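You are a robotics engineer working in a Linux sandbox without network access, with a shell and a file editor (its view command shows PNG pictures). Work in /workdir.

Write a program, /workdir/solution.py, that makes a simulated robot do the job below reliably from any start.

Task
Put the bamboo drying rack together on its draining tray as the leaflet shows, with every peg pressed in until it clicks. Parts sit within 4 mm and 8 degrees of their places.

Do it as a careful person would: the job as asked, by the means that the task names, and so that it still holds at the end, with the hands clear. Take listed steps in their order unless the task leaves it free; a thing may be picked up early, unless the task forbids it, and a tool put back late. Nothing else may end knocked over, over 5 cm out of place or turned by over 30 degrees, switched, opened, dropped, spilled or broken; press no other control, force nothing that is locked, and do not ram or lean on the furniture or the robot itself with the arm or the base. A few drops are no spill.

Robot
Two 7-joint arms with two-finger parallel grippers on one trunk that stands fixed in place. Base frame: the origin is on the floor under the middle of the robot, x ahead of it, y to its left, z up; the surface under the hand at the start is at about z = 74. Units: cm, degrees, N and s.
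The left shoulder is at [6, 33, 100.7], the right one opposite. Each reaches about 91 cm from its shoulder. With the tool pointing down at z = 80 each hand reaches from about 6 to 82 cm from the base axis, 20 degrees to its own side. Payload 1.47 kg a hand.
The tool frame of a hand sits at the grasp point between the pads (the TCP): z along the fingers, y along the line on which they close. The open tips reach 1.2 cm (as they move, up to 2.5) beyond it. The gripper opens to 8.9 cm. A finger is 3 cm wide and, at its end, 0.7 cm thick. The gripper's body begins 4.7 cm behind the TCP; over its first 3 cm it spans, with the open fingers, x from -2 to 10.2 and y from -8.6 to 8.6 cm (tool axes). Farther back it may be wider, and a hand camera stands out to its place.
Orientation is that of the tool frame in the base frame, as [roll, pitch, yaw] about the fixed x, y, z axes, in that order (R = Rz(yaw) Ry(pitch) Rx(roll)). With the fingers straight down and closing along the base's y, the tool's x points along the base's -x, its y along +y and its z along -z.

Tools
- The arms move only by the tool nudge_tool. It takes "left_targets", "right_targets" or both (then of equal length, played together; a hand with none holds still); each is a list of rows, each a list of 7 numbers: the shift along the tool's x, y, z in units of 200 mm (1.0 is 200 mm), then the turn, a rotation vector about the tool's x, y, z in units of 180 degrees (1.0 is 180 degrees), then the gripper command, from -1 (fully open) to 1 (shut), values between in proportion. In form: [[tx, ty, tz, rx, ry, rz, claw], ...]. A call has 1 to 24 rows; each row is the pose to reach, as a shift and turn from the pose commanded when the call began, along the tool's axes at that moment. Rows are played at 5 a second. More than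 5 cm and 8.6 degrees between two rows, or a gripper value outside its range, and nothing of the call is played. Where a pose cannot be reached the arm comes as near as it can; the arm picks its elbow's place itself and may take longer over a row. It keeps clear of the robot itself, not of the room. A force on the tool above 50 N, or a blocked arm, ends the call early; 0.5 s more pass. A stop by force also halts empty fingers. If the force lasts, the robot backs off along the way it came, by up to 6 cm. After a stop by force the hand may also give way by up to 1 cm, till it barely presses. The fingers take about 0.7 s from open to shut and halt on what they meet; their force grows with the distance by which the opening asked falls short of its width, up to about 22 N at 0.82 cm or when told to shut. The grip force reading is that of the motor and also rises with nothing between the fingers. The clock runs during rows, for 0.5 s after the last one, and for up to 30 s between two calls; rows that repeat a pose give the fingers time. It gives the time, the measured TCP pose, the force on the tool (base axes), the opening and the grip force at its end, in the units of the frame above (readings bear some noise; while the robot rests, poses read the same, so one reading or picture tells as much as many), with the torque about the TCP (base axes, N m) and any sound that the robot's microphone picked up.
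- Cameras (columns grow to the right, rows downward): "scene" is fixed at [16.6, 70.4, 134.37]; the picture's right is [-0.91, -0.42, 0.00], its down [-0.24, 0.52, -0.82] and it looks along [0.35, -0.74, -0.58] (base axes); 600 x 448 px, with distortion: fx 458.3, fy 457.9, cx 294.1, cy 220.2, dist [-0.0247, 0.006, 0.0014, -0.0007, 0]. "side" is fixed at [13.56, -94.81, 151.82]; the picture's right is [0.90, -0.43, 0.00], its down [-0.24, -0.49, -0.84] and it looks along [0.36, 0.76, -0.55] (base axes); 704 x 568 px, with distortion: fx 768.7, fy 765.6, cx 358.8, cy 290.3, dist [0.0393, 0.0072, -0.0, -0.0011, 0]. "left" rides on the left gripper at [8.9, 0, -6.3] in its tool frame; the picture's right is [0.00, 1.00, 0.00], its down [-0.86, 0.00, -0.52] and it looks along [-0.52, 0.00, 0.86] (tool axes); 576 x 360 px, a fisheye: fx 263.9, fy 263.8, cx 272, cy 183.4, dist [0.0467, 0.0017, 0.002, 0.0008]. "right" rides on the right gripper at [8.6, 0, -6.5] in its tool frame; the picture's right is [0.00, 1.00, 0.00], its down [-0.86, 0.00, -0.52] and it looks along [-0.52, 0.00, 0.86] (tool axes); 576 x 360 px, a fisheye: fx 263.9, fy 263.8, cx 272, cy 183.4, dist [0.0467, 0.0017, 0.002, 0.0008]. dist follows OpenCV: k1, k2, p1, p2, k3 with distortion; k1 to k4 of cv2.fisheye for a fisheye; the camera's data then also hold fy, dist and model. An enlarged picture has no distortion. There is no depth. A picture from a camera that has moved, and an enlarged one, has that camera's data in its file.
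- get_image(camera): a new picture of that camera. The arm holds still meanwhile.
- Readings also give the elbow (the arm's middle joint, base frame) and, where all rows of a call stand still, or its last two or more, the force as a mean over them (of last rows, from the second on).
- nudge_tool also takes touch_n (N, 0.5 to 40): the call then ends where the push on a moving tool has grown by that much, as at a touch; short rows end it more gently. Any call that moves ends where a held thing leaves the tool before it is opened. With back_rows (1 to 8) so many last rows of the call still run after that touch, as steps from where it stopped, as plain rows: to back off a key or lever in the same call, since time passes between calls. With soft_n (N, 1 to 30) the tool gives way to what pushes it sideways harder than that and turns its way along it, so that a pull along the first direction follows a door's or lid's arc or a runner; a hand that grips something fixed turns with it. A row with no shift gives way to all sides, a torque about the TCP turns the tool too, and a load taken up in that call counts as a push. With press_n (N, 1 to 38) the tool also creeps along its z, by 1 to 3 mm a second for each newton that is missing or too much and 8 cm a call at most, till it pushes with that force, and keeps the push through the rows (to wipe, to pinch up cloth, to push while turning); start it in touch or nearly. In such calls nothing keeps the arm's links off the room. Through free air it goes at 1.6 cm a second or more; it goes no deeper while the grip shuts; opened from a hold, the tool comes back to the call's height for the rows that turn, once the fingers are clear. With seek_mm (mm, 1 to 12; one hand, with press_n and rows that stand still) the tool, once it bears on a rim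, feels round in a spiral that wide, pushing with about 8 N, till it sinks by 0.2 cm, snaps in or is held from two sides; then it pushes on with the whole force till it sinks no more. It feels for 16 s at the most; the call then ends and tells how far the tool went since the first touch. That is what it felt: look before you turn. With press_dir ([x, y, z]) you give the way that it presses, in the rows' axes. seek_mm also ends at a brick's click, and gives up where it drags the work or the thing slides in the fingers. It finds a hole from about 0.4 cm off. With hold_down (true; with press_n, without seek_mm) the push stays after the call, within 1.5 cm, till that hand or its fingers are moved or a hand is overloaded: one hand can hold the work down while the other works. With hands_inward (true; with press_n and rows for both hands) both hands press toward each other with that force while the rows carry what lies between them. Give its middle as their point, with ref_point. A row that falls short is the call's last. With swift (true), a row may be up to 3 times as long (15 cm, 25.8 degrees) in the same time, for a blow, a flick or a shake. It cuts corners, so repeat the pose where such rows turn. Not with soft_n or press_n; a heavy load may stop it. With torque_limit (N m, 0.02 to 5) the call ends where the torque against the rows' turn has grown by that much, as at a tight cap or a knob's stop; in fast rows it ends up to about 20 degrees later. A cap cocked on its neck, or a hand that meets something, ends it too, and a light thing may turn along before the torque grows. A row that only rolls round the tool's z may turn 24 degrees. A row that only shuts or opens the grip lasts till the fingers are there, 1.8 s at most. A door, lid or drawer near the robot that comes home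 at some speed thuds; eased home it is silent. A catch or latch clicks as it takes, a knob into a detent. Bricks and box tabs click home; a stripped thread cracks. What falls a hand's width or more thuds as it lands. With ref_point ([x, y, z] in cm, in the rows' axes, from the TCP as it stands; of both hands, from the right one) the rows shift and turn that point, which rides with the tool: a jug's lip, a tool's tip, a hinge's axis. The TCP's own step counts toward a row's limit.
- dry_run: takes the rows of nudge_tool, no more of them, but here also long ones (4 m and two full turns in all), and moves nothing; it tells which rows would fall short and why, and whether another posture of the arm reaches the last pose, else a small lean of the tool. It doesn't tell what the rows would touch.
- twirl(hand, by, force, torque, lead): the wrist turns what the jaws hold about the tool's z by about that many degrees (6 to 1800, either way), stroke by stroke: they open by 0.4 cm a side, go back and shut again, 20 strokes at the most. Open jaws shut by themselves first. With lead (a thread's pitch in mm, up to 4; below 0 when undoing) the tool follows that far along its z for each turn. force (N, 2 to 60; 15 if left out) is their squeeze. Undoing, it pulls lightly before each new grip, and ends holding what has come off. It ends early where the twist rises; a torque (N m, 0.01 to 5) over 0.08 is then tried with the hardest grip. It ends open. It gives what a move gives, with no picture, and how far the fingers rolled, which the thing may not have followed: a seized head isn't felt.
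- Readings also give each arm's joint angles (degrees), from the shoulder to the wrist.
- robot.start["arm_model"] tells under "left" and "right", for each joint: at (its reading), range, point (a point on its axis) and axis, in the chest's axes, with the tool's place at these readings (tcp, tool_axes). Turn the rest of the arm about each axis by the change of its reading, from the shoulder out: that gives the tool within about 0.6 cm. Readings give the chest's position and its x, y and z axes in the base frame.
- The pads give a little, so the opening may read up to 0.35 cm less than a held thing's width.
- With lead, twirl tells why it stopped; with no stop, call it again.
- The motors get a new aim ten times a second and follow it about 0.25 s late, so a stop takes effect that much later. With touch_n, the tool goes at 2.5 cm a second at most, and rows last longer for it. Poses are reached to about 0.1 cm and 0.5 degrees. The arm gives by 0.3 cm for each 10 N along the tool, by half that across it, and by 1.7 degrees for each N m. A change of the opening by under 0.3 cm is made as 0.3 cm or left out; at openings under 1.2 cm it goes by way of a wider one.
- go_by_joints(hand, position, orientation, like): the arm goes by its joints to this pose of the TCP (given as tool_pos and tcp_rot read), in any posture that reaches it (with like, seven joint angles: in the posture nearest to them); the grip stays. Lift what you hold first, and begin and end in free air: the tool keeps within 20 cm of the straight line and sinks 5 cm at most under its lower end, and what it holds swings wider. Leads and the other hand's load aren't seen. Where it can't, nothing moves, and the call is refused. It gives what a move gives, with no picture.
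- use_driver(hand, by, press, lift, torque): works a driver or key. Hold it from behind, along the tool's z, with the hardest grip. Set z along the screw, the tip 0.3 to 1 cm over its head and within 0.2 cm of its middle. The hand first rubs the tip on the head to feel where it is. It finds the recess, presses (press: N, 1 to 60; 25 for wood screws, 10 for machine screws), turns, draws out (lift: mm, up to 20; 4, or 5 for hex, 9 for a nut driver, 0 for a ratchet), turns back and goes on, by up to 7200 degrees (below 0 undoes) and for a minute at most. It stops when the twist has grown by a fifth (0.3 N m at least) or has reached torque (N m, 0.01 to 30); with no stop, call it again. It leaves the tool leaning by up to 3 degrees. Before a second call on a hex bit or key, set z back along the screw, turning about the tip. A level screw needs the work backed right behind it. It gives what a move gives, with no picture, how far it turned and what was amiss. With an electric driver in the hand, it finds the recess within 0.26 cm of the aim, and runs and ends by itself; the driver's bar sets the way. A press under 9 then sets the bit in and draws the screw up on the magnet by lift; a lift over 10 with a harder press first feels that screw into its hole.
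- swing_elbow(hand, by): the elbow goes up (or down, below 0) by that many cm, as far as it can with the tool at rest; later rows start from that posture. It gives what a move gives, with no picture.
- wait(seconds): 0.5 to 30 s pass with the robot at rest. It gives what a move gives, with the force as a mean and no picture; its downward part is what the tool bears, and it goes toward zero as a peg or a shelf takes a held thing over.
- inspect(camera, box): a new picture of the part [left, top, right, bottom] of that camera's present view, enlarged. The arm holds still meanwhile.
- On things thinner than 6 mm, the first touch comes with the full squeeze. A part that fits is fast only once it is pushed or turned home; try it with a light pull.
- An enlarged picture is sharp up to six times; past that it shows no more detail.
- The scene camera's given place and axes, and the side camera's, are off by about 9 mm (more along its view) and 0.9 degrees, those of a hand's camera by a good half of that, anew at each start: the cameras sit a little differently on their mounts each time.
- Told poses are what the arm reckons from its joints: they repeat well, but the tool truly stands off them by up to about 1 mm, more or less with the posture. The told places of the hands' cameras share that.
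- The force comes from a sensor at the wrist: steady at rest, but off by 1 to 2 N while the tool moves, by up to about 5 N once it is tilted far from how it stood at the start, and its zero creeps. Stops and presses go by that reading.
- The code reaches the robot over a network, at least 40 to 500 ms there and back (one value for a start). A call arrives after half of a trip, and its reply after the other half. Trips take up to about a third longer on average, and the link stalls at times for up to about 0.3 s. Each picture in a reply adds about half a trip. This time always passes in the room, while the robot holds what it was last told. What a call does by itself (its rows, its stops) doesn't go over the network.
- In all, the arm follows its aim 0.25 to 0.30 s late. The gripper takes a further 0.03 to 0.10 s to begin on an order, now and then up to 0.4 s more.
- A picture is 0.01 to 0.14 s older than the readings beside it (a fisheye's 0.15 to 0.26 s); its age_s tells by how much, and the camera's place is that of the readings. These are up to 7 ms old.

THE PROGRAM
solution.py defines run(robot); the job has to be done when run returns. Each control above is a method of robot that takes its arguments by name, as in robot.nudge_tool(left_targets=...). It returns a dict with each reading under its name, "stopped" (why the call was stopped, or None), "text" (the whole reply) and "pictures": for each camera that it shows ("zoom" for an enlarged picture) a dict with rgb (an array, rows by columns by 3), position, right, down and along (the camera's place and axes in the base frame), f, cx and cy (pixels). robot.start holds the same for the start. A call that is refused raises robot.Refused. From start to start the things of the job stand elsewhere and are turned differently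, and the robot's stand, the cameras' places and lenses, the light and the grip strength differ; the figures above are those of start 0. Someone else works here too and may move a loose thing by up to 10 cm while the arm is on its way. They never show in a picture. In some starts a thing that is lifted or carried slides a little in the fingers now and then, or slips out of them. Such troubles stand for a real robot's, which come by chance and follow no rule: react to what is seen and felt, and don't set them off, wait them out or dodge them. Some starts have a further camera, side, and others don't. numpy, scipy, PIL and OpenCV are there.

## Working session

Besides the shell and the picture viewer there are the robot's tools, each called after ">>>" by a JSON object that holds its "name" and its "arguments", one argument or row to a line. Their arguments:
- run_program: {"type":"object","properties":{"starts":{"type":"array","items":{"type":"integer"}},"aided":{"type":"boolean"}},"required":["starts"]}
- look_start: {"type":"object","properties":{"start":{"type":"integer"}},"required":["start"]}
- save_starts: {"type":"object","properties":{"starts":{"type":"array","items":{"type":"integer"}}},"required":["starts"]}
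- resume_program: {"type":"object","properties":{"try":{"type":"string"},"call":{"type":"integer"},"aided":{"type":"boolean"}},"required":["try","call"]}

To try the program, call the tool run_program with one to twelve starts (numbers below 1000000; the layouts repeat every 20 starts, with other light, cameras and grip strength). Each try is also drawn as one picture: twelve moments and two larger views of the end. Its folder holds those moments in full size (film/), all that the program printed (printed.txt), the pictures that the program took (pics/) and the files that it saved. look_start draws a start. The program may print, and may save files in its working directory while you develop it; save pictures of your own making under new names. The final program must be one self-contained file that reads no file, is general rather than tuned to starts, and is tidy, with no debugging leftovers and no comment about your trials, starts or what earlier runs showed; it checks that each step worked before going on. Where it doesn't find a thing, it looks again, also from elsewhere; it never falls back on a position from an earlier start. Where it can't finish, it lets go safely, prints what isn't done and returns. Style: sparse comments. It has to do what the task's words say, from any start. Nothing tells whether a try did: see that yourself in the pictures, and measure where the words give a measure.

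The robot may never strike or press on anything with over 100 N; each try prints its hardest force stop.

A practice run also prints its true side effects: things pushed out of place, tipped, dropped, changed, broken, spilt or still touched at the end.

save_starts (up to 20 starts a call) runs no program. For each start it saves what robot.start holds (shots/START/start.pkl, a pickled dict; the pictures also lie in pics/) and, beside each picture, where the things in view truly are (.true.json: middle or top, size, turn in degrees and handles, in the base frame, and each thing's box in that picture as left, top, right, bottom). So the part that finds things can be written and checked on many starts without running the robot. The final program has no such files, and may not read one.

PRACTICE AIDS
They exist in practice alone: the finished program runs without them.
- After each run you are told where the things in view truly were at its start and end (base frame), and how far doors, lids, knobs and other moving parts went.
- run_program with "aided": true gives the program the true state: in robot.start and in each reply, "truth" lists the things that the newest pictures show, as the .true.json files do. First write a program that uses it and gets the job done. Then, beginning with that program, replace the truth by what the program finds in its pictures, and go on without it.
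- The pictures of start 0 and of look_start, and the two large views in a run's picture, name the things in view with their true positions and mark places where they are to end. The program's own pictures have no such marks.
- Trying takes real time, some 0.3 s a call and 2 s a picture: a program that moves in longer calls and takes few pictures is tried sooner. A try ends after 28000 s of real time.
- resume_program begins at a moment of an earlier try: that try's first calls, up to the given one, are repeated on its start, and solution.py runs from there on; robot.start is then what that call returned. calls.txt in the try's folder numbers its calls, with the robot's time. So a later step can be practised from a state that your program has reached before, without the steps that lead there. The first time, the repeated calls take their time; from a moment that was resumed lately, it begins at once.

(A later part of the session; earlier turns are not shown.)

```bash
cd /workdir; sed -n 1,356p dev/e_plan.py
```

```text
# ---------------------------------------------------------------- planning

def distance_to(points, pose, boxes):
    """The least distance, up to 3 cm, from the points to the boxes; below 0 if one is inside."""
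    local = apply(inv(pose), points)
    local = local[((local > boxes[:, 0].min(0) - 3) & (local < boxes[:, 1].max(0) + 3)).all(1)]
    least = 3.0
    for lo, hi in boxes:
        d = np.maximum(lo - local, local - hi)
        d = d[d.max(1) < least]
        if len(d):
            least = min(least, (np.linalg.norm(np.maximum(d, 0), axis=1) + np.minimum(d.max(1), 0)).min())
    return least


def lowest(pose, boxes):
    return (boxes * pose[2, :3]).min(1).sum(1).min() + pose[2, 3]


def skins(things, but=None):
    """Points on the things; those of the leaflet stand a little before it."""
    return np.vstack([apply(t.pose, t.shape.skin + 1.5 * UP * (t.shape is LEAFLET)) for t in things if t is not but])


def overlap(a, b):
    points, least = (a.shape.core, 0.3) if a.shape.round else (np.vstack([a.shape.core, a.shape.skin]), -0.2)
    return distance_to(apply(a.pose, points), b.pose, b.shape.boxes) < least


def clearance(points, tool, opening):
    boxes = hand_boxes(opening)
    return min(distance_to(points, tool, boxes), lowest(tool, boxes) - TABLE + 0.2)


def backed_off(tool, by):
    return tool @ frame((0, 0, -by))


def face_turn(shape, face):
    """A thing's faces are counted in quarter turns from its top; this frame has z out of that face."""
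    return frame(rotvec=(0, 90 * face, 0) if shape.round else (90 * face, 0, 0))


class Grasp:
    """The tool's pose in a thing's frame, with the face that the hand comes from."""

    def __init__(self, tool, face, width, cost=0.0):
        self.tool, self.face, self.width, self.cost = tool, face, width, cost


LEANS = (0, 10, 20, 28, 35, -10)  # above 0 the camera's side goes up
PEG_GRIP = 3.2  # how far the fingertips reach down a peg or the cup


@functools.cache
def grasps_of(shape, face):
    turn = face_turn(shape, face)
    _, hy, hz = np.abs(turn[:3, :3].T @ shape.size) / 2
    grasps = []
    for lean in LEANS:
        slant = np.sin(np.radians(lean))
        if shape.round and face != 1:
            spots = [((-1.2 * slant, 0, hz - PEG_GRIP), 0, 0)]
        else:
            z = max(0.3 - hz, -1.0) + 1.55 * abs(slant)
            if shape.round:
                along = [2.1 if shape is PEG else 0]
            elif face % 2:
                along = [4.4, -4.4, 6.5, -6.5]
            else:
                along = [k * x for x in (0, 1.5, 3, 5, 7, 9) for k in {1, -1 if x else 1} if x < 4 or shape is RAIL]
            spots = [((x, 0, z), heading, (x / 4) ** 2) for x in along for heading in (0, 180)]
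        for tips, heading, cost in spots:
            tool = turn @ flat(*tips, heading) @ frame(rotvec=(0, lean, 0)) @ DOWN_TOOL
            cost += (lean / 22) ** 2 + (lean < 0) * (lean / 12) ** 2
            grasps.append(Grasp(backed_off(tool, tip_reach(2 * hy)), face, 2 * hy, cost))
    return sorted(grasps, key=lambda grasp: grasp.cost)


def spins(pose, step=12):
    return [(pose @ flat(0, 0, 0, yaw), 0) for yaw in range(0, 360, step)]


def rolled(poses, axis, step, count):
    """The poses, also rolled a little about an axis, at a cost."""
    return [(pose @ frame(rotvec=np.multiply(axis, k * step)), cost + (3 * k / count) ** 2)
            for pose, cost in poses for k in range(-count, count + 1)]


def pick_poses(thing, face):
    """Poses that the hand may take the thing to have: the closing fingers square it."""
    if not thing.shape.round:
        return rolled([(thing.pose, 0)], (1, 0, 0), *((2, 2) if thing.shape is SHELF else (4, 3)))
    if face == 1:
        return rolled([(facing(thing.pose, thing.place + 1e3 * UP), 0)], UP, 6, 3)
    return spins(thing.pose)


def place_poses(shape, goal):
    """Poses that are as good as the goal, or nearly."""
    if shape.round:
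        return spins(goal)
    return rolled(spins(goal, shape.period), (1, 0, 0), 2.5 if shape is RAIL else 1.5, 2)


def strain(arm, tools):
    """How awkward these poses are for the arm; infinite where it can't take them."""
    spare, twist = np.array([arm.reach(tool) for tool in tools]).T
    spare, twist = spare.min(), np.abs(twist).max()
    if spare < 0.3 or twist > 164:
        return np.inf
    x, y, _ = tools[0][:3, 3]
    across = -arm.sign * y - 0.5 * (x - 35)
    excess = [(5 - spare) / 1.8, (1.2 - spare) * 5, (twist - 70) / 60, (twist - 152) / 3, across / 5]
    return np.sum(np.maximum(excess, 0) ** 2)


class Hold:
    """A hand on a thing that has this pose, and how far the fingers may open there."""

    def __init__(self, arm, grasp, pose, opening, cost):
        self.arm, self.grasp, self.pose, self.opening, self.cost = arm, grasp, pose, opening, cost

    @property
    def tool(self):
        return self.pose @ self.grasp.tool


def best_hold(arm, grasp, poses, points, limit=60, spreads=((1.5, 0), (0.8, 0.7))):
    """The cheapest hold, below the limit, on a thing at one of these poses; a narrow spread of the fingers costs more."""
    ranked = []
    for pose, cost in poses:
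        tool = pose @ grasp.tool
        ranked.append((cost + strain(arm, [tool, raised(tool, 6), backed_off(tool, 7)]), len(ranked), pose))
    best = None
    for cost, _, pose in sorted(ranked):
        if cost >= limit:
            break
        tool = pose @ grasp.tool
        for spread, penalty in spreads:
            opening = grasp.width + spread
            # A rolled hand stays higher, so that its lower finger clears the table.
            rise = max(0, TABLE + 0.25 - lowest(tool, finger_boxes(opening)))
            room = min(clearance(points, backed_off(raised(tool, rise), back), opening) for back in (0, 3))
            total = cost + penalty + 4 * rise + 8 * max(0, 0.45 - room)
            if room > 0.08 and rise < 0.6 and total < limit:
                best, limit = Hold(arm, grasp, raised(pose, rise), opening, total), total
            if room > 0.4:
                break
    return best


def plan_pick(arms, thing, goals, things, limit):
    """The best hold to take the thing by: one that serves at a goal too, or else one to hand it over from."""
    points, best = skins(things, thing), None
    for face in range(3 if thing.shape.round else 4):
        poses = pick_poses(thing, face)
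        tilt = min(angle_between((pose @ face_turn(thing.shape, face))[:3, 2], UP) for pose, cost in poses if not cost)
        if tilt > 60:
            continue
        for grasp, arm in itertools.product(grasps_of(thing.shape, face), arms):
            cost = grasp.cost + (tilt / 25) ** 2 + 5 * min(face, 4 - face) + thing.failures[arm]
            pick = best_hold(arm, grasp, poses, points, limit - cost) if cost < limit else None
            if pick is None:
                continue
            pick.cost += cost
            if face == 0:
                place = best_hold(arm, grasp, goals, points, limit - pick.cost)
                pick.cost += place.cost if place else np.inf
            if pick.cost < limit:
                best, limit = pick, pick.cost
    return best


def plan_poke(arms, spots, points):
    """The best way for a hand to have the tips of its shut fingers at one of these poses, if there is any."""
    holds = []
    for arm, lean in itertools.product(arms, LEANS[:4]):
        tool = backed_off(frame(rotvec=(0, lean, 0)) @ DOWN_TOOL, tip_reach(0))
        poses = [(spot, cost + (lean / 12) ** 2) for spot, cost in spots]
        holds.append(best_hold(arm, Grasp(tool, 0, 0), poses, points, spreads=[(0, 0)]))
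    return min(filter(None, holds), key=lambda hold: hold.cost, default=None)


def long_axis(thing):
    return thing.pose[:3, 2 if thing.shape.round else 0]


def is_pushed(thing, by):
    """Whether the fingers push the part to shift it this way; else they draw or roll it by its top."""
    return thing.shape is SHELF or (thing.shape.round and abs(unit(by) @ long_axis(thing)) > 0.9)


def plan_drag(arms, thing, by, things):
    """Where the shut fingers go to shift a lying thing: into the shelf's hole, behind a rod's end, or on top."""
    axis, size = long_axis(thing), thing.shape.size
    if thing.shape is SHELF:
        spots = spins(frame(thing.place))
    elif is_pushed(thing, by):
        x, y, _ = thing.place - np.sign(axis @ by) * axis * size[2] / 2
        spots = [(flat(x, y, TABLE + 0.3, heading_of(by)) @ flat(-2.1, aside, 0, yaw), 4 * abs(aside))
                 for aside in np.arange(-0.8, 0.81, 0.2) for yaw in (0, 180)]
    else:
        top = flat(*(thing.place + UP * size[np.abs(thing.pose[2, :3]).argmax()] / 2), heading_of(axis))
        spots = spins(top, 180) + spins(shifted(top, 0.25 * unit(by)), 180)
    points = skins(things, thing)
    return plan_poke(arms, spots, np.vstack([points - part * by for part in np.linspace(0, 1, 7)]))


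def rooms_round(points, thing, by):
    """The least room round a lying part after this shift, and the room on its two sides, the lesser first."""
    axis, pose = long_axis(thing), shifted(thing.pose, by)
    along, across = np.array([axis, np.cross(UP, axis)]) @ (points - pose[:3, 3]).T
    zones = np.where(np.abs(along) > thing.shape.size.max() / 2, 0, 1 + (across > 0))
    rooms = [distance_to(points[zones == zone], pose, thing.shape.boxes) for zone in range(3)]
    return min(rooms), np.sort(rooms[1:])


def ways_clear(thing, things, homes):
    """Shifts of a part that win room, push nothing else and stay about where parts have lain, with their worth."""
    points, ways = skins(things, thing), []
    places = np.array([t.place for t in (thing, *homes)])
    low, high = places.min(0) - 2, places.max(0) + 2
    least_before, beside_before = rooms_round(points, thing, 0)
    turns = [90, *np.arange(-15, 15.1, 2.5)] if thing.shape.round else range(0, 180, 15)
    for turn, sense in itertools.product(turns, (1, -1)):
        stops = []
        for length in np.arange(0.5, 12.1, 0.5):
            by = sense * length * flat(0, 0, 0, heading_of(long_axis(thing)) + turn)[:3, 0]
            (least, beside), end = rooms_round(points, thing, by), thing.place + by
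            if least < min(least_before - 0.1, 0.2) or np.any((end < low) | (end > high)):
                break
            stops.append(((beside - beside_before) @ (1, 0.6) - 0.05 * length, by))
        won, by = best_of(stops[3:])
        if won > 0.3:
            ways.append((won / (2 + abs(turn) / 2) if thing.shape.round and turn != 90 else won, thing, by))
    return ways


def ways_aside(block, thing, things):
    """Shifts that take the empty peg block away from a part beside it, leaving it about where it stood."""
    points, boxes = skins(things, block), BLOCK.boxes
    length = 4.2 - gap(block.pose, block.origin)[0]
    if length < 2 or distance_to(skins([thing]), block.pose, boxes) > 2.5:
        return []
    local = apply(inv(block.pose), thing.place)
    away = heading_of(block.pose[:3, :3] @ (np.clip(local, *boxes[0]) - local))
    least = np.clip(distance_to(points, block.pose, boxes) - 0.1, -0.3, 0.6)
    shifts = {turn: length * flat(0, 0, 0, away + turn)[:3, 0] for turn in range(-75, 76, 15)}
    return [(1.5 * np.cos(np.radians(turn)), block, by) for turn, by in shifts.items()
            if all(distance_to(points, shifted(block.pose, k / 4 * by), boxes) > least for k in range(1, 5))]


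def plan_handover(giver, taker, face, goals, things, spot):
    """Where the giver is to hold its load over the spot, and the other hand's hold on that face of it."""
    thing, best, limit = giver.load, None, 80
    points, hand = skins(things, thing), Hand(giver.width)
    for grasp in grasps_of(thing.shape, face):
        if grasp.cost >= limit:
            break
        place = face or best_hold(taker, grasp, goals, points)
        base = grasp.cost + (0 if face else place.cost if place else 30)
        opening = grasp.width + 2
        for offset, _ in spins(thing.offset, 90 if thing.shape.round else 360):
            giving = inv(offset)
            room = min(distance_to(apply(giving, hand.skin), backed_off(grasp.tool, back), hand_boxes(opening))
                       for back in (0, 3))
            for yaw in (0, 25, -25, 50, -50) if room > 0.1 else ():
                # The hands form a V, each leaning to its own side.
                a, b = giving[:3, 2], grasp.tool[:3, 2]
                turn = Rotation.align_vectors([-UP, (0, -giver.sign, 0)], unit([a + b, a - b]))[0]
                pose = flat(*spot, TABLE + 5, yaw) @ frame(rotvec=turn.as_rotvec(degrees=True))
                cost = base + 3 * max(0, 1.2 - room) + (yaw / 40) ** 2
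                for arm, tool in ((giver, giving), (taker, grasp.tool)):
                    cost += strain(arm, [pose @ tool, backed_off(pose @ tool, 8)])
                if cost >= limit:
                    continue
                while min(distance_to(points, pose, thing.shape.boxes), clearance(points, pose @ giving, OPEN),
                          clearance(points, pose @ grasp.tool, OPEN)) < 1.5:
                    pose, cost = raised(pose, 1), cost + 0.1
                if cost < limit:
                    best, limit = (pose @ giving, Hold(taker, grasp, pose, opening, cost)), cost
    return best


# ---------------------------------------------------------------- the scene

KIT = {RAIL: 2, SLAT: 4, SHELF: 1, PEG: 8, CUP: 1}
PEG_FOOT = TABLE + 0.9  # where the pegs stand in their block
NONE = (0, 1)  # no span to try along an axis
SLACK = (0.01, 0.01, 0.15, 0.06, 0.06, 0.01)  # how far a camera may stand off its reckoned pose
NEAR = 32  # how far from the camera things are followed
NARROW, WIDE = (5, 3, 2, 1.5), (12, 8, 5, 3, 2, 1.5)  # how many pixels away edges are sought, round by round
GRIPPED = (0.08, 0.1, 0.01, 0.2, 0.3, 0.5)
# How a part may have slid in the fingers: the spans to try and the freedom of the fit.
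BAR_SLIDE = [(1.5, 0.15), NONE, (1.5, 0.1), NONE, (20, 2), NONE], (0.3, 0.1, 0.3, 0.2, 3, 0.5)
CUP_SLIDE = [NONE, NONE, (1.5, 0.1), NONE, NONE, NONE], (0.08, 0.08, 0.3, 0.2, 0.2, 0.2)


class Slot:
    """A place in the rack, in the tray's frame, with how deep the part goes in and the slots that it rests on."""

    def __init__(self, name, shape, pose, depth, bearers=()):
        self.name, self.shape, self.pose, self.depth, self.bearers = name, shape, pose, depth, bearers
        self.thing = None
        self.tries = 0


def leaflet_slots():
    """The slots in the order of the leaflet."""
    rails = [Slot(f"{name} rail", RAIL, flat(0, y, FLOOR + 1.6), 1.15) for name, y in (("far", RAIL_Y), ("near", -RAIL_Y))]
    slats = [Slot(f"slat {i + 1}", SLAT, flat(x, 0, FLOOR + 2.8, 90), 1.4, rails) for i, x in enumerate(NOTCH_X)]
    shelf = Slot("cup shelf", SHELF, flat(SHELF_X, 0, FLOOR + 2.6, 90), 1.4, rails)
    pegs = [Slot(f"{name} peg of {slat.name}", PEG, flat(x, y, FLOOR + 3.8 - TENON + PEG.size[2] / 2), TENON, [slat])
            for slat, x in zip(slats, NOTCH_X) for name, y in (("far", HOLE_X), ("near", -HOLE_X))]
    cup = Slot("cup", CUP, flat(SHELF_X, 0, FLOOR + CUP.size[2] / 2), 3.4, [shelf])
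    return rails + slats + [shelf] + pegs + [cup]


def levelled(pose, like):
    """The pose's place and heading on the table, with the height and tilt of the other pose."""
    out = frame(rotvec=UP * rotvec_of(pose @ inv(like))) @ like
    out[:3, 3] = *pose[:2, 3], like[2, 3]
    return out


def laid_flat(shape, pose):
    """The pose brought exactly to rest on the table, if it nearly is."""
    pose = facing(pose, pose[:3, 3] + 1e3 * UP) if shape.round else pose
    k = np.abs(pose[2, :3]).argmax()
    turn = swing(pose[:3, k] * np.sign(pose[2, k]), UP)
    z = TABLE + shape.size[k] / 2
    if np.linalg.norm(turn) > 5 or abs(pose[2, 3] - z) > 0.3:
        return pose
    out = frame(rotvec=turn) @ pose
    out[:3, 3] = *pose[:2, 3], z
    return out


def turnabouts(thing):
    """The other ways in which a part could lie and have much the same outline."""
    shape = thing.shape
    if shape.round:
        return [thing.pose @ face_turn(shape, 2)] * bool(abs(thing.pose[2, 2]) < 0.95)
    poses = [thing.pose @ flat(0, 0, 0, yaw) @ face_turn(shape, face)
             for yaw in range(0, shape.period, 180) for face in range(4)]
    return [raised(pose, lowest(thing.pose, shape.boxes) - lowest(pose, shape.boxes)) for pose in poses[1:]]


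def best_of(trials):
    return max(trials, key=lambda trial: trial[0], default=(0, None))


class Scene:
```

>>> {"name": "run_program", "arguments": {
  "starts": [52000,61342,70463,83625,94786,105848,216970,327091,438112,549234,650355,761476]
}}

```text
start 52000: the program ran to its end; ended at 562 s after 277 calls; force stops 0; side effects: none; picture: runs/040_start52000/film.png
truly, at the start (base frame, cm): notched rail middle [38.6, -1.6, 75.6], turned -85.0 degrees; notched rail middle [45.3, 3.5, 75.6], turned -81.0 degrees; drilled slat middle [40.7, 29.5, 75.0], turned -1.0 degrees; drilled slat middle [46.4, 28.0, 75.0], turned -3.0 degrees; drilled slat middle [52.5, 25.6, 75.0], turned 4.0 degrees; drilled slat middle [57.8, 26.6, 75.0], turned 2.0 degrees; cup shelf middle [69.3, 24.1, 74.8], turned -84.0 degrees; chopstick cup middle [76.6, -10.1, 79.0], turned -35.0 degrees; bamboo peg middle [49.9, -25.7, 79.1], turned -81.0 degrees; bamboo peg middle [50.6, -30.2, 79.1], turned -81.0 degrees; bamboo peg middle [54.3, -25.0, 79.1], turned -81.0 degrees; bamboo peg middle [55.0, -29.5, 79.1], turned -81.0 degrees; bamboo peg middle [58.6, -24.3, 79.1], turned -81.0 degrees; bamboo peg middle [59.3, -28.7, 79.1], turned -81.0 degrees; bamboo peg middle [62.9, -23.6, 79.1], turned -81.0 degrees; bamboo peg middle [63.7, -28.0, 79.1], turned -81.0 degrees
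truly, at the end (base frame, cm): notched rail middle [54.2, 1.3, 76.0], turned -90.0 degrees; notched rail middle [66.2, 1.3, 76.0], turned -90.0 degrees; drilled slat middle [60.2, 7.6, 77.2], turned 90.0 degrees; drilled slat middle [60.1, 3.2, 77.2], turned 90.0 degrees; drilled slat middle [60.2, 12.0, 77.2], turned 90.0 degrees; drilled slat middle [60.1, -1.2, 77.2], turned 90.0 degrees; cup shelf middle [60.2, -7.4, 77.0], turned -90.0 degrees; chopstick cup middle [60.2, -7.3, 79.4], turned -65.0 degrees; bamboo peg middle [63.2, 11.9, 81.5], turned -26.0 degrees; bamboo peg middle [57.1, -1.2, 81.5], turned -51.0 degrees; bamboo peg middle [57.2, 12.0, 81.5], turned 58.0 degrees; bamboo peg middle [63.2, 7.6, 81.5], turned -3.0 degrees; bamboo peg middle [57.2, 7.6, 81.5], turned -50.0 degrees; bamboo peg middle [63.1, 3.2, 81.5], turned -51.0 degrees; bamboo peg middle [57.1, 3.2, 81.5], turned -50.0 degrees; bamboo peg middle [63.1, -1.2, 81.5], turned -50.0 degrees
The rack is assembled.

start 61342: the program ran to its end; ended at 586 s after 279 calls; force stops 0; side effects: none; picture: runs/040_start61342/film.png
truly, at the start (base frame, cm): notched rail middle [39.2, 6.4, 75.6], turned -81.0 degrees; notched rail middle [45.2, 4.0, 75.6], turned -90.0 degrees; drilled slat middle [39.7, 32.3, 75.0], turned 165.0 degrees; drilled slat middle [47.3, 35.1, 75.0], turned -6.0 degrees; drilled slat middle [52.7, 30.5, 75.0], turned 172.0 degrees; drilled slat middle [57.4, 32.1, 75.0], turned 0.0 degrees; cup shelf middle [69.6, 32.3, 74.8], turned 127.0 degrees; chopstick cup middle [64.8, -19.1, 79.0], turned -107.0 degrees; bamboo peg middle [40.0, -18.2, 79.1], turned -76.0 degrees; bamboo peg middle [41.1, -22.6, 79.1], turned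 -76.0 degrees; bamboo peg middle [44.3, -17.2, 79.1], turned -76.0 degrees; bamboo peg middle [45.4, -21.6, 79.1], turned -76.0 degrees; bamboo peg middle [48.6, -16.1, 79.1], turned -76.0 degrees; bamboo peg middle [49.6, -20.5, 79.1], turned -76.0 degrees; bamboo peg middle [52.8, -15.1, 79.1], turned -76.0 degrees; bamboo peg middle [53.9, -19.5, 79.1], turned -76.0 degrees
truly, at the end (base frame, cm): notched rail middle [66.2, 6.3, 76.0], turned -90.0 degrees; notched rail middle [54.2, 6.3, 76.0], turned -90.0 degrees; drilled slat middle [60.2, 16.9, 77.2], turned 90.0 degrees; drilled slat middle [60.2, 12.5, 77.2], turned -90.0 degrees; drilled slat middle [60.2, 8.1, 77.2], turned 90.0 degrees; drilled slat middle [60.1, 3.7, 77.2], turned 90.0 degrees; cup shelf middle [60.2, -2.5, 77.0], turned 90.0 degrees; chopstick cup middle [60.3, -2.5, 79.4], turned -89.0 degrees; bamboo peg middle [57.1, 3.7, 81.5], turned -70.0 degrees; bamboo peg middle [63.2, 8.1, 81.5], turned 12.0 degrees; bamboo peg middle [57.2, 12.5, 81.5], turned 51.0 degrees; bamboo peg middle [57.2, 8.1, 81.5], turned -11.0 degrees; bamboo peg middle [57.2, 17.0, 81.5], turned 2.0 degrees; bamboo peg middle [63.1, 3.7, 81.5], turned -47.0 degrees; bamboo peg middle [63.2, 17.0, 81.5], turned -11.0 degrees; bamboo peg middle [63.2, 12.5, 81.5], turned -47.0 degrees
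The rack is assembled.

start 70463: the program ran to its end; ended at 661 s after 282 calls; force stops 0; side effects: none; picture: runs/040_start70463/film.png
truly, at the start (base frame, cm): notched rail middle [39.0, 2.2, 75.6], turned -96.0 degrees; notched rail middle [45.4, -1.6, 75.6], turned -82.0 degrees; drilled slat middle [39.2, 30.8, 75.0], turned 0.0 degrees; drilled slat middle [44.5, 28.3, 75.0], turned 13.0 degrees; drilled slat middle [50.2, 27.7, 75.0], turned 2.0 degrees; drilled slat middle [61.7, 28.6, 75.0], turned -16.0 degrees; cup shelf middle [70.9, 26.4, 74.8], turned -3.0 degrees; chopstick cup middle [71.3, -25.3, 79.0], turned 33.0 degrees; bamboo peg middle [47.3, -19.6, 79.1], turned -93.0 degrees; bamboo peg middle [47.1, -24.1, 79.1], turned -93.0 degrees; bamboo peg middle [51.7, -19.9, 79.1], turned -93.0 degrees; bamboo peg middle [51.5, -24.3, 79.1], turned -93.0 degrees; bamboo peg middle [56.1, -20.1, 79.1], turned -93.0 degrees; bamboo peg middle [55.9, -24.6, 79.1], turned -93.0 degrees; bamboo peg middle [60.5, -20.3, 79.1], turned -93.0 degrees; bamboo peg middle [60.3, -24.8, 79.1], turned -93.0 degrees
truly, at the end (base frame, cm): notched rail middle [66.2, 1.3, 76.0], turned -90.0 degrees; notched rail middle [54.2, 1.3, 76.0], turned -90.0 degrees; drilled slat middle [60.2, -1.3, 77.2], turned 90.0 degrees; drilled slat middle [60.1, 12.0, 77.2], turned 90.0 degrees; drilled slat middle [60.3, 3.2, 77.2], turned 90.0 degrees; drilled slat middle [60.2, 7.6, 77.2], turned -90.0 degrees; cup shelf middle [60.2, -7.4, 77.0], turned 90.0 degrees; chopstick cup middle [60.3, -7.5, 79.4], turned 51.0 degrees; bamboo peg middle [63.2, 7.6, 81.5], turned -39.0 degrees; bamboo peg middle [57.1, -1.3, 81.5], turned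 -74.0 degrees; bamboo peg middle [57.1, 7.6, 81.5], turned -74.0 degrees; bamboo peg middle [63.2, 3.2, 81.5], turned -74.0 degrees; bamboo peg middle [63.1, 12.0, 81.5], turned -51.0 degrees; bamboo peg middle [57.1, 12.0, 81.5], turned 56.0 degrees; bamboo peg middle [57.2, 3.2, 81.5], turned -75.0 degrees; bamboo peg middle [63.1, -1.3, 81.5], turned -62.0 degrees
The rack is assembled.

start 83625: the program ran to its end; ended at 650 s after 289 calls; force stops 0; side effects: none; picture: runs/040_start83625/film.png
truly, at the start (base frame, cm): notched rail middle [39.2, 8.3, 75.6], turned -96.0 degrees; notched rail middle [46.0, 7.1, 75.6], turned -95.0 degrees; drilled slat middle [38.9, 32.9, 75.0], turned -10.0 degrees; drilled slat middle [45.8, 35.5, 75.0], turned -1.0 degrees; drilled slat middle [50.9, 34.7, 75.0], turned 8.0 degrees; drilled slat middle [57.5, 34.2, 75.0], turned 11.0 degrees; cup shelf middle [65.0, 32.0, 74.8], turned -2.0 degrees; chopstick cup middle [75.6, -22.5, 79.0], turned 148.0 degrees; bamboo peg middle [40.9, -16.8, 79.1], turned -83.0 degrees; bamboo peg middle [41.4, -21.3, 79.1], turned -83.0 degrees; bamboo peg middle [45.2, -16.3, 79.1], turned -83.0 degrees; bamboo peg middle [45.7, -20.8, 79.1], turned -83.0 degrees; bamboo peg middle [49.6, -15.8, 79.1], turned -83.0 degrees; bamboo peg middle [50.1, -20.3, 79.1], turned -83.0 degrees; bamboo peg middle [54.0, -15.3, 79.1], turned -83.0 degrees; bamboo peg middle [54.5, -19.8, 79.1], turned -83.0 degrees
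truly, at the end (base frame, cm): notched rail middle [66.0, 6.3, 76.0], turned -90.0 degrees; notched rail middle [54.0, 6.2, 76.0], turned -90.0 degrees; drilled slat middle [59.9, 12.4, 77.2], turned -90.0 degrees; drilled slat middle [60.0, 3.7, 77.2], turned -90.0 degrees; drilled slat middle [60.0, 8.0, 77.2], turned 90.0 degrees; drilled slat middle [60.0, 16.8, 77.2], turned 90.0 degrees; cup shelf middle [60.0, -2.5, 77.0], turned -90.0 degrees; chopstick cup middle [59.9, -2.5, 79.4], turned 141.0 degrees; bamboo peg middle [62.9, 3.7, 81.5], turned -78.0 degrees; bamboo peg middle [57.0, 3.6, 81.5], turned -64.0 degrees; bamboo peg middle [62.9, 12.4, 81.6], turned -43.0 degrees; bamboo peg middle [57.0, 8.0, 81.6], turned -42.0 degrees; bamboo peg middle [63.0, 16.8, 81.5], turned -6.0 degrees; bamboo peg middle [63.0, 8.0, 81.5], turned -17.0 degrees; bamboo peg middle [56.9, 16.8, 81.6], turned -53.0 degrees; bamboo peg middle [56.9, 12.4, 81.5], turned 55.0 degrees
The rack is assembled.

start 94786: the program ran to its end; ended at 778 s after 379 calls; force stops 0; side effects: none; picture: runs/040_start94786/film.png
truly, at the start (base frame, cm): notched rail middle [36.0, 14.1, 75.6], turned 92.0 degrees; notched rail middle [43.6, 2.1, 75.6], turned 74.0 degrees; drilled slat middle [40.7, 29.8, 75.0], turned -6.0 degrees; drilled slat middle [46.3, 27.2, 75.0], turned 6.0 degrees; drilled slat middle [52.3, 28.3, 75.0], turned 4.0 degrees; drilled slat middle [58.5, 29.1, 75.0], turned -1.0 degrees; cup shelf middle [68.5, 29.0, 74.8], turned 2.0 degrees; chopstick cup middle [58.9, -22.3, 79.0], turned -78.0 degrees; bamboo peg middle [38.5, -19.6, 79.1], turned -90.0 degrees; bamboo peg middle [38.5, -24.1, 79.1], turned -90.0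 degrees; bamboo peg middle [42.9, -19.7, 79.1], turned -90.0 degrees; bamboo peg middle [42.9, -24.2, 79.1], turned -90.0 degrees; bamboo peg middle [47.3, -19.7, 79.1], turned -90.0 degrees; bamboo peg middle [47.3, -24.2, 79.1], turned -90.0 degrees; bamboo peg middle [51.7, -19.7, 79.1], turned -90.0 degrees; bamboo peg middle [51.7, -24.2, 79.1], turned -90.0 degrees
truly, at the end (base frame, cm): notched rail middle [54.2, 1.4, 76.0], turned -90.0 degrees; notched rail middle [66.2, 1.4, 76.0], turned -90.0 degrees; drilled slat middle [60.2, -1.2, 77.2], turned -90.0 degrees; drilled slat middle [60.2, 12.0, 77.2], turned 90.0 degrees; drilled slat middle [60.2, 7.6, 77.2], turned 90.0 degrees; drilled slat middle [60.3, 3.2, 77.2], turned 90.0 degrees; cup shelf middle [60.3, -7.4, 77.0], turned 90.0 degrees; chopstick cup middle [60.4, -7.4, 79.4], turned -72.0 degrees; bamboo peg middle [57.1, -1.2, 81.5], turned -84.0 degrees; bamboo peg middle [63.2, -1.2, 81.5], turned -35.0 degrees; bamboo peg middle [57.2, 3.2, 81.5], turned -71.0 degrees; bamboo peg middle [63.3, 3.2, 81.5], turned -71.0 degrees; bamboo peg middle [57.2, 7.6, 81.5], turned -72.0 degrees; bamboo peg middle [63.2, 7.6, 81.5], turned -12.0 degrees; bamboo peg middle [63.3, 12.0, 81.6], turned -49.0 degrees; bamboo peg middle [57.2, 12.0, 81.5], turned 48.0 degrees
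The rack is assembled.

start 105848: the program ran to its end; ended at 611 s after 290 calls; force stops 0; side effects: none; picture: runs/040_start105848/film.png
truly, at the start (base frame, cm): notched rail middle [50.7, -3.0, 75.6], turned 92.0 degrees; notched rail middle [55.9, -3.3, 75.6], turned -84.0 degrees; drilled slat middle [49.4, 27.3, 75.0], turned 1.0 degrees; drilled slat middle [55.4, 26.3, 75.0], turned 17.0 degrees; drilled slat middle [64.9, 28.4, 75.0], turned -15.0 degrees; drilled slat middle [71.5, 26.0, 75.0], turned 177.0 degrees; cup shelf middle [81.4, 26.5, 74.8], turned -166.0 degrees; chopstick cup middle [83.1, -21.2, 79.0], turned 27.0 degrees; bamboo peg middle [61.9, -23.6, 79.1], turned -69.0 degrees; bamboo peg middle [63.5, -27.8, 79.1], turned -69.0 degrees; bamboo peg middle [66.0, -22.0, 79.1], turned -69.0 degrees; bamboo peg middle [67.6, -26.2, 79.1], turned -69.0 degrees; bamboo peg middle [70.1, -20.4, 79.1], turned -69.0 degrees; bamboo peg middle [71.7, -24.6, 79.1], turned -69.0 degrees; bamboo peg middle [74.2, -18.8, 79.1], turned -69.0 degrees; bamboo peg middle [75.8, -23.0, 79.1], turned -69.0 degrees
truly, at the end (base frame, cm): notched rail middle [64.2, 1.3, 76.0], turned -90.0 degrees; notched rail middle [76.2, 1.3, 76.0], turned -90.0 degrees; drilled slat middle [70.3, 3.1, 77.2], turned 90.0 degrees; drilled slat middle [70.1, 11.9, 77.2], turned 90.0 degrees; drilled slat middle [70.2, 7.5, 77.2], turned -90.0 degrees; drilled slat middle [70.1, -1.3, 77.2], turned -90.0 degrees; cup shelf middle [70.2, -7.5, 77.0], turned -90.0 degrees; chopstick cup middle [70.4, -7.4, 79.4], turned 45.0 degrees; bamboo peg middle [73.1, 11.9, 81.5], turned -2.0 degrees; bamboo peg middle [67.1, -1.4,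 81.5], turned -26.0 degrees; bamboo peg middle [67.2, 3.1, 81.5], turned 11.0 degrees; bamboo peg middle [73.1, -1.4, 81.5], turned -51.0 degrees; bamboo peg middle [67.2, 7.5, 81.5], turned -50.0 degrees; bamboo peg middle [73.2, 3.1, 81.5], turned -26.0 degrees; bamboo peg middle [67.1, 11.9, 81.5], turned -14.0 degrees; bamboo peg middle [73.2, 7.5, 81.5], turned -39.0 degrees
The rack is assembled.

start 216970: the program ran to its end; ended at 642 s after 279 calls; force stops 0; side effects: none; picture: runs/040_start216970/film.png
truly, at the start (base frame, cm): notched rail middle [44.8, -3.9, 75.6], turned -87.0 degrees; notched rail middle [52.0, 0.1, 75.6], turned -94.0 degrees; drilled slat middle [43.6, 28.0, 75.0], turned 4.0 degrees; drilled slat middle [52.2, 31.0, 75.0], turned 159.0 degrees; drilled slat middle [61.0, 26.0, 75.0], turned -164.0 degrees; drilled slat middle [78.6, 28.9, 75.0], turned -175.0 degrees; cup shelf middle [69.5, 29.4, 74.8], turned 6.0 degrees; chopstick cup middle [44.8, -28.5, 79.0], turned 51.0 degrees; bamboo peg middle [53.0, -22.0, 79.1], turned -92.0 degrees; bamboo peg middle [52.9, -26.5, 79.1], turned -92.0 degrees; bamboo peg middle [57.4, -22.2, 79.1], turned -92.0 degrees; bamboo peg middle [57.3, -26.7, 79.1], turned -92.0 degrees; bamboo peg middle [61.8, -22.4, 79.1], turned -92.0 degrees; bamboo peg middle [61.7, -26.9, 79.1], turned -92.0 degrees; bamboo peg middle [66.2, -22.5, 79.1], turned -92.0 degrees; bamboo peg middle [66.1, -27.0, 79.1], turned -92.0 degrees
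truly, at the end (base frame, cm): notched rail middle [71.2, 1.3, 76.0], turned -90.0 degrees; notched rail middle [59.2, 1.3, 76.0], turned -90.0 degrees; drilled slat middle [65.2, 3.1, 77.2], turned 90.0 degrees; drilled slat middle [65.1, 7.6, 77.2], turned 90.0 degrees; drilled slat middle [65.1, 11.9, 77.2], turned -90.0 degrees; drilled slat middle [65.1, -1.3, 77.2], turned -90.0 degrees; cup shelf middle [65.3, -7.5, 77.0], turned 90.0 degrees; chopstick cup middle [65.4, -7.6, 79.4], turned 69.0 degrees; bamboo peg middle [68.1, 7.6, 81.5], turned -27.0 degrees; bamboo peg middle [62.1, 7.6, 81.5], turned -51.0 degrees; bamboo peg middle [68.2, 3.1, 81.5], turned -16.0 degrees; bamboo peg middle [62.2, 3.1, 81.5], turned -74.0 degrees; bamboo peg middle [68.1, -1.3, 81.5], turned -38.0 degrees; bamboo peg middle [62.1, -1.3, 81.5], turned -62.0 degrees; bamboo peg middle [68.1, 11.9, 81.5], turned -50.0 degrees; bamboo peg middle [62.1, 11.9, 81.5], turned 10.0 degrees
The rack is assembled.

start 327091: the program ran to its end; ended at 666 s after 296 calls; force stops 0; side effects: none; picture: runs/040_start327091/film.png
truly, at the start (base frame, cm): notched rail middle [48.9, 3.8, 75.6], turned -91.0 degrees; notched rail middle [57.2, 2.7, 75.6], turned -91.0 degrees; drilled slat middle [50.4, 33.8, 75.0], turned -178.0 degrees; drilled slat middle [55.5, 29.3, 75.0], turned -9.0 degrees; drilled slat middle [61.6, 35.9, 75.0], turned -6.0 degrees; drilled slat middle [71.3, 32.3, 75.0], turned -9.0 degrees; cup shelf middle [79.9, 32.8, 74.8], turned -178.0 degrees; chopstick cup middle [75.9, -16.2, 79.0], turned 115.0 degrees; bamboo peg middle [48.9, -16.8, 79.1], turned -81.0 degrees; bamboo peg middle [49.6, -21.2, 79.1], turned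 -81.0 degrees; bamboo peg middle [53.3, -16.1, 79.1], turned -81.0 degrees; bamboo peg middle [54.0, -20.5, 79.1], turned -81.0 degrees; bamboo peg middle [57.6, -15.4, 79.1], turned -81.0 degrees; bamboo peg middle [58.3, -19.9, 79.1], turned -81.0 degrees; bamboo peg middle [62.0, -14.7, 79.1], turned -81.0 degrees; bamboo peg middle [62.7, -19.2, 79.1], turned -81.0 degrees
truly, at the end (base frame, cm): notched rail middle [76.1, 6.5, 76.0], turned -90.0 degrees; notched rail middle [64.1, 6.5, 76.0], turned -90.0 degrees; drilled slat middle [70.1, 3.9, 77.2], turned -90.0 degrees; drilled slat middle [70.1, 8.3, 77.2], turned -90.0 degrees; drilled slat middle [70.3, 17.1, 77.2], turned -90.0 degrees; drilled slat middle [70.2, 12.7, 77.2], turned -90.0 degrees; cup shelf middle [70.2, -2.3, 77.0], turned -90.0 degrees; chopstick cup middle [70.3, -2.2, 79.4], turned 133.0 degrees; bamboo peg middle [67.1, 3.9, 81.5], turned -19.0 degrees; bamboo peg middle [67.1, 8.3, 81.5], turned -63.0 degrees; bamboo peg middle [73.2, 12.7, 81.5], turned -2.0 degrees; bamboo peg middle [73.1, 3.9, 81.5], turned -40.0 degrees; bamboo peg middle [73.3, 17.1, 81.5], turned -75.0 degrees; bamboo peg middle [73.1, 8.3, 81.5], turned -39.0 degrees; bamboo peg middle [67.3, 17.1, 81.5], turned -87.0 degrees; bamboo peg middle [67.2, 12.7, 81.5], turned -27.0 degrees
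The rack is assembled.

start 438112: the program ran to its end; ended at 610 s after 293 calls; force stops 0; side effects: none; picture: runs/040_start438112/film.png
truly, at the start (base frame, cm): notched rail middle [45.1, 6.3, 75.6], turned -90.0 degrees; notched rail middle [48.3, 7.4, 75.6], turned 89.0 degrees; drilled slat middle [41.5, 24.3, 75.0], turned -179.0 degrees; drilled slat middle [48.7, 31.6, 75.0], turned 5.0 degrees; drilled slat middle [56.7, 35.1, 75.0], turned -177.0 degrees; drilled slat middle [63.5, 35.4, 75.0], turned -10.0 degrees; cup shelf middle [80.2, 29.3, 74.8], turned -172.0 degrees; chopstick cup middle [68.2, -15.5, 79.0], turned 2.0 degrees; bamboo peg middle [47.9, -15.2, 79.1], turned -118.0 degrees; bamboo peg middle [45.8, -19.1, 79.1], turned -118.0 degrees; bamboo peg middle [51.8, -17.2, 79.1], turned -118.0 degrees; bamboo peg middle [49.7, -21.2, 79.1], turned -118.0 degrees; bamboo peg middle [55.7, -19.3, 79.1], turned -118.0 degrees; bamboo peg middle [53.6, -23.3, 79.1], turned -118.0 degrees; bamboo peg middle [59.6, -21.4, 79.1], turned -118.0 degrees; bamboo peg middle [57.5, -25.3, 79.1], turned -118.0 degrees
truly, at the end (base frame, cm): notched rail middle [71.2, 6.3, 76.0], turned -90.0 degrees; notched rail middle [59.2, 6.3, 76.0], turned -90.0 degrees; drilled slat middle [65.1, 16.9, 77.2], turned -90.0 degrees; drilled slat middle [65.1, 8.1, 77.2], turned 90.0 degrees; drilled slat middle [65.2, 3.7, 77.2], turned -90.0 degrees; drilled slat middle [65.1, 12.5, 77.2], turned -90.0 degrees; cup shelf middle [65.3, -2.5, 77.0], turned -90.0 degrees; chopstick cup middle [65.2, -2.4, 79.4], turned 152.0 degrees; bamboo peg middle [68.1, 8.1, 81.5], turned -63.0 degrees; bamboo peg middle [62.1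, 8.1, 81.5], turned -76.0 degrees; bamboo peg middle [68.1, 16.9, 81.5], turned -39.0 degrees; bamboo peg middle [62.1, 16.9, 81.5], turned -27.0 degrees; bamboo peg middle [68.1, 12.5, 81.5], turned -63.0 degrees; bamboo peg middle [62.1, 12.5, 81.6], turned -76.0 degrees; bamboo peg middle [68.2, 3.7, 81.5], turned -75.0 degrees; bamboo peg middle [62.1, 3.7, 81.5], turned -99.0 degrees
The rack is assembled.

start 549234: the program ran to its end; ended at 574 s after 287 calls; force stops 0; side effects: none; picture: runs/040_start549234/film.png
truly, at the start (base frame, cm): notched rail middle [35.6, 1.6, 75.6], turned -88.0 degrees; notched rail middle [40.6, 5.8, 75.6], turned -85.0 degrees; drilled slat middle [34.8, 27.9, 75.0], turned 1.0 degrees; drilled slat middle [40.6, 33.9, 75.0], turned 170.0 degrees; drilled slat middle [46.4, 33.7, 75.0], turned -5.0 degrees; drilled slat middle [70.9, 18.1, 75.0], turned 8.0 degrees; cup shelf middle [56.8, 32.5, 74.8], turned -4.0 degrees; chopstick cup middle [71.9, -20.6, 79.0], turned -93.0 degrees; bamboo peg middle [45.5, -19.8, 79.1], turned -88.0 degrees; bamboo peg middle [45.7, -24.3, 79.1], turned -88.0 degrees; bamboo peg middle [49.9, -19.6, 79.1], turned -88.0 degrees; bamboo peg middle [50.0, -24.1, 79.1], turned -88.0 degrees; bamboo peg middle [54.3, -19.4, 79.1], turned -88.0 degrees; bamboo peg middle [54.4, -23.9, 79.1], turned -88.0 degrees; bamboo peg middle [58.7, -19.2, 79.1], turned -88.0 degrees; bamboo peg middle [58.8, -23.7, 79.1], turned -88.0 degrees
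truly, at the end (base frame, cm): notched rail middle [49.2, 6.3, 76.0], turned -90.0 degrees; notched rail middle [61.2, 6.3, 76.0], turned -90.0 degrees; drilled slat middle [55.1, 12.6, 77.2], turned 90.0 degrees; drilled slat middle [55.2, 8.2, 77.2], turned 90.0 degrees; drilled slat middle [55.2, 3.8, 77.2], turned -90.0 degrees; drilled slat middle [55.1, 17.0, 77.2], turned 90.0 degrees; cup shelf middle [55.2, -2.5, 77.0], turned -90.0 degrees; chopstick cup middle [55.3, -2.4, 79.4], turned -75.0 degrees; bamboo peg middle [58.1, 12.6, 81.5], turned 26.0 degrees; bamboo peg middle [52.1, 12.6, 81.5], turned -56.0 degrees; bamboo peg middle [58.1, 16.9, 81.5], turned 39.0 degrees; bamboo peg middle [52.1, 17.0, 81.5], turned 65.0 degrees; bamboo peg middle [58.2, 3.8, 81.5], turned -68.0 degrees; bamboo peg middle [52.1, 3.8, 81.5], turned -68.0 degrees; bamboo peg middle [58.2, 8.2, 81.5], turned -57.0 degrees; bamboo peg middle [52.1, 8.1, 81.6], turned -48.0 degrees
The rack is assembled.

start 650355: the program ran to its end; ended at 1084 s after 416 calls; force stops 0; side effects: none; picture: runs/040_start650355/film.png
truly, at the start (base frame, cm): notched rail middle [50.8, -25.2, 75.6], turned -10.0 degrees; notched rail middle [39.0, 5.2, 75.6], turned -94.0 degrees; drilled slat middle [34.2, 33.0, 75.0], turned 1.0 degrees; drilled slat middle [37.9, 30.1, 75.0], turned 1.0 degrees; drilled slat middle [46.5, 36.2, 75.0], turned -174.0 degrees; drilled slat middle [51.0, 31.8, 75.0], turned 1.0 degrees; cup shelf middle [58.2, 32.6, 74.8], turned -180.0 degrees; chopstick cup middle [59.2, -14.3, 79.0], turned 48.0 degrees; bamboo peg middle [34.3, -12.7, 79.1], turned -96.0 degrees; bamboo peg middle [33.8, -17.2, 79.1], turned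 -96.0 degrees; bamboo peg middle [38.7, -13.2, 79.1], turned -96.0 degrees; bamboo peg middle [38.2, -17.7, 79.1], turned -96.0 degrees; bamboo peg middle [43.1, -13.7, 79.1], turned -96.0 degrees; bamboo peg middle [42.6, -18.2, 79.1], turned -96.0 degrees; bamboo peg middle [47.4, -14.2, 79.1], turned -96.0 degrees; bamboo peg middle [46.9, -18.7, 79.1], turned -96.0 degrees
truly, at the end (base frame, cm): notched rail middle [49.2, 6.5, 76.0], turned -90.0 degrees; notched rail middle [61.2, 6.4, 76.0], turned -90.0 degrees; drilled slat middle [55.2, 3.8, 77.2], turned -90.0 degrees; drilled slat middle [55.2, 8.3, 77.2], turned 90.0 degrees; drilled slat middle [55.3, 17.0, 77.2], turned 90.0 degrees; drilled slat middle [55.3, 12.7, 77.2], turned 90.0 degrees; cup shelf middle [55.2, -2.3, 77.0], turned -90.0 degrees; chopstick cup middle [55.2, -2.4, 79.4], turned 65.0 degrees; bamboo peg middle [52.1, 3.9, 81.5], turned -105.0 degrees; bamboo peg middle [58.2, 3.8, 81.5], turned -91.0 degrees; bamboo peg middle [52.3, 17.1, 81.5], turned 29.0 degrees; bamboo peg middle [58.2, 8.3, 81.5], turned -79.0 degrees; bamboo peg middle [52.3, 12.7, 81.5], turned -78.0 degrees; bamboo peg middle [52.2, 8.3, 81.5], turned -79.0 degrees; bamboo peg middle [58.3, 17.0, 81.5], turned 5.0 degrees; bamboo peg middle [58.3, 12.7, 81.5], turned 17.0 degrees
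The rack is assembled.

start 761476: the program ran to its end; ended at 738 s after 385 calls; force stops 0; side effects: none; picture: runs/040_start761476/film.png
truly, at the start (base frame, cm): notched rail middle [34.1, 3.9, 75.6], turned 90.0 degrees; notched rail middle [41.1, 7.4, 75.6], turned -83.0 degrees; drilled slat middle [34.5, 33.7, 75.0], turned -166.0 degrees; drilled slat middle [41.7, 31.4, 75.0], turned -2.0 degrees; drilled slat middle [47.1, 32.7, 75.0], turned 9.0 degrees; drilled slat middle [55.3, 32.0, 75.0], turned -1.0 degrees; cup shelf middle [67.0, 36.0, 74.8], turned 99.0 degrees; chopstick cup middle [62.1, -15.1, 79.0], turned 93.0 degrees; bamboo peg middle [35.8, -14.4, 79.1], turned -108.0 degrees; bamboo peg middle [34.4, -18.7, 79.1], turned -108.0 degrees; bamboo peg middle [40.0, -15.8, 79.1], turned -108.0 degrees; bamboo peg middle [38.6, -20.1, 79.1], turned -108.0 degrees; bamboo peg middle [44.2, -17.1, 79.1], turned -108.0 degrees; bamboo peg middle [42.8, -21.4, 79.1], turned -108.0 degrees; bamboo peg middle [48.3, -18.5, 79.1], turned -108.0 degrees; bamboo peg middle [47.0, -22.8, 79.1], turned -108.0 degrees
truly, at the end (base frame, cm): notched rail middle [49.2, 6.4, 76.0], turned -90.0 degrees; notched rail middle [61.2, 6.3, 76.0], turned -90.0 degrees; drilled slat middle [55.3, 16.9, 77.2], turned -90.0 degrees; drilled slat middle [55.2, 3.7, 77.2], turned 90.0 degrees; drilled slat middle [55.2, 12.6, 77.2], turned 90.0 degrees; drilled slat middle [55.2, 8.2, 77.2], turned 90.0 degrees; cup shelf middle [55.2, -2.5, 77.0], turned 90.0 degrees; chopstick cup middle [55.3, -2.5, 79.4], turned 110.0 degrees; bamboo peg middle [58.2, 3.7, 81.5], turned -104.0 degrees; bamboo peg middle [52.2, 3.7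, 81.5], turned -104.0 degrees; bamboo peg middle [52.2, 12.6, 81.5], turned 40.0 degrees; bamboo peg middle [58.2, 8.2, 81.5], turned -95.0 degrees; bamboo peg middle [58.3, 16.9, 81.6], turned 16.0 degrees; bamboo peg middle [52.3, 16.9, 81.5], turned 24.0 degrees; bamboo peg middle [58.2, 12.5, 81.5], turned 3.0 degrees; bamboo peg middle [52.2, 8.2, 81.5], turned -79.0 degrees
The rack is assembled.
```

```bash
cd /workdir; for r in runs/040_start*; do echo "$r pics=$(grep -c get_image $r/calls.txt) calls=$(wc -l < $r/calls.txt) $(cat $r/printed.txt)"; done; ls runs/040_start650355; head -5 runs/040_start650355/calls.txt | cut -c1-300; cat tmp/pics.py
```

```text
runs/040_start105848 pics=70 calls=290 The rack is assembled.
runs/040_start216970 pics=68 calls=279 The rack is assembled.
runs/040_start327091 pics=74 calls=296 The rack is assembled.
runs/040_start438112 pics=70 calls=293 The rack is assembled.
runs/040_start52000 pics=68 calls=277 The rack is assembled.
runs/040_start549234 pics=68 calls=287 The rack is assembled.
runs/040_start61342 pics=68 calls=279 The rack is assembled.
runs/040_start650355 pics=111 calls=416 The rack is assembled.
runs/040_start70463 pics=68 calls=282 The rack is assembled.
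runs/040_start761476 pics=74 calls=385 The rack is assembled.
runs/040_start83625 pics=68 calls=289 The rack is assembled.
runs/040_start94786 pics=73 calls=379 The rack is assembled.
calls.txt
film
film.png
pics
printed.txt
solution.py
1 3.5 s nudge_tool
2 5.5 s go_by_joints
3 9.1 s nudge_tool
4 13.7 s go_by_joints
5 16.6 s nudge_tool
import glob,os,cv2,json,sys,numpy as np
r=sys.argv[1]
fs=[f for f in sorted(glob.glob(f'runs/{r}/pics/*.png')) if not os.path.basename(f).startswith('000')]
if len(sys.argv)==2:
    print(' '.join(f"{i}:{os.path.basename(f)[:5]}{np.round(json.load(open(f[:-3]+'json'))['position']).astype(int).tolist()}".replace(' ','') for i,f in enumerate(fs) if i>=8)); sys.exit()
ims=[]
for i in map(int,sys.argv[2:]):
    im=cv2.resize(cv2.imread(fs[i]),(448,280),interpolation=cv2.INTER_AREA); cv2.putText(im,f'{i}',(4,16),0,0.55,(0,255,255),2); ims.append(im)
while len(ims)%3: ims.append(ims[0]*0)
cv2.imwrite('tmp/a.png',np.vstack([np.hstack(ims[k:k+3]) for k in range(0,len(ims),3)]))
```

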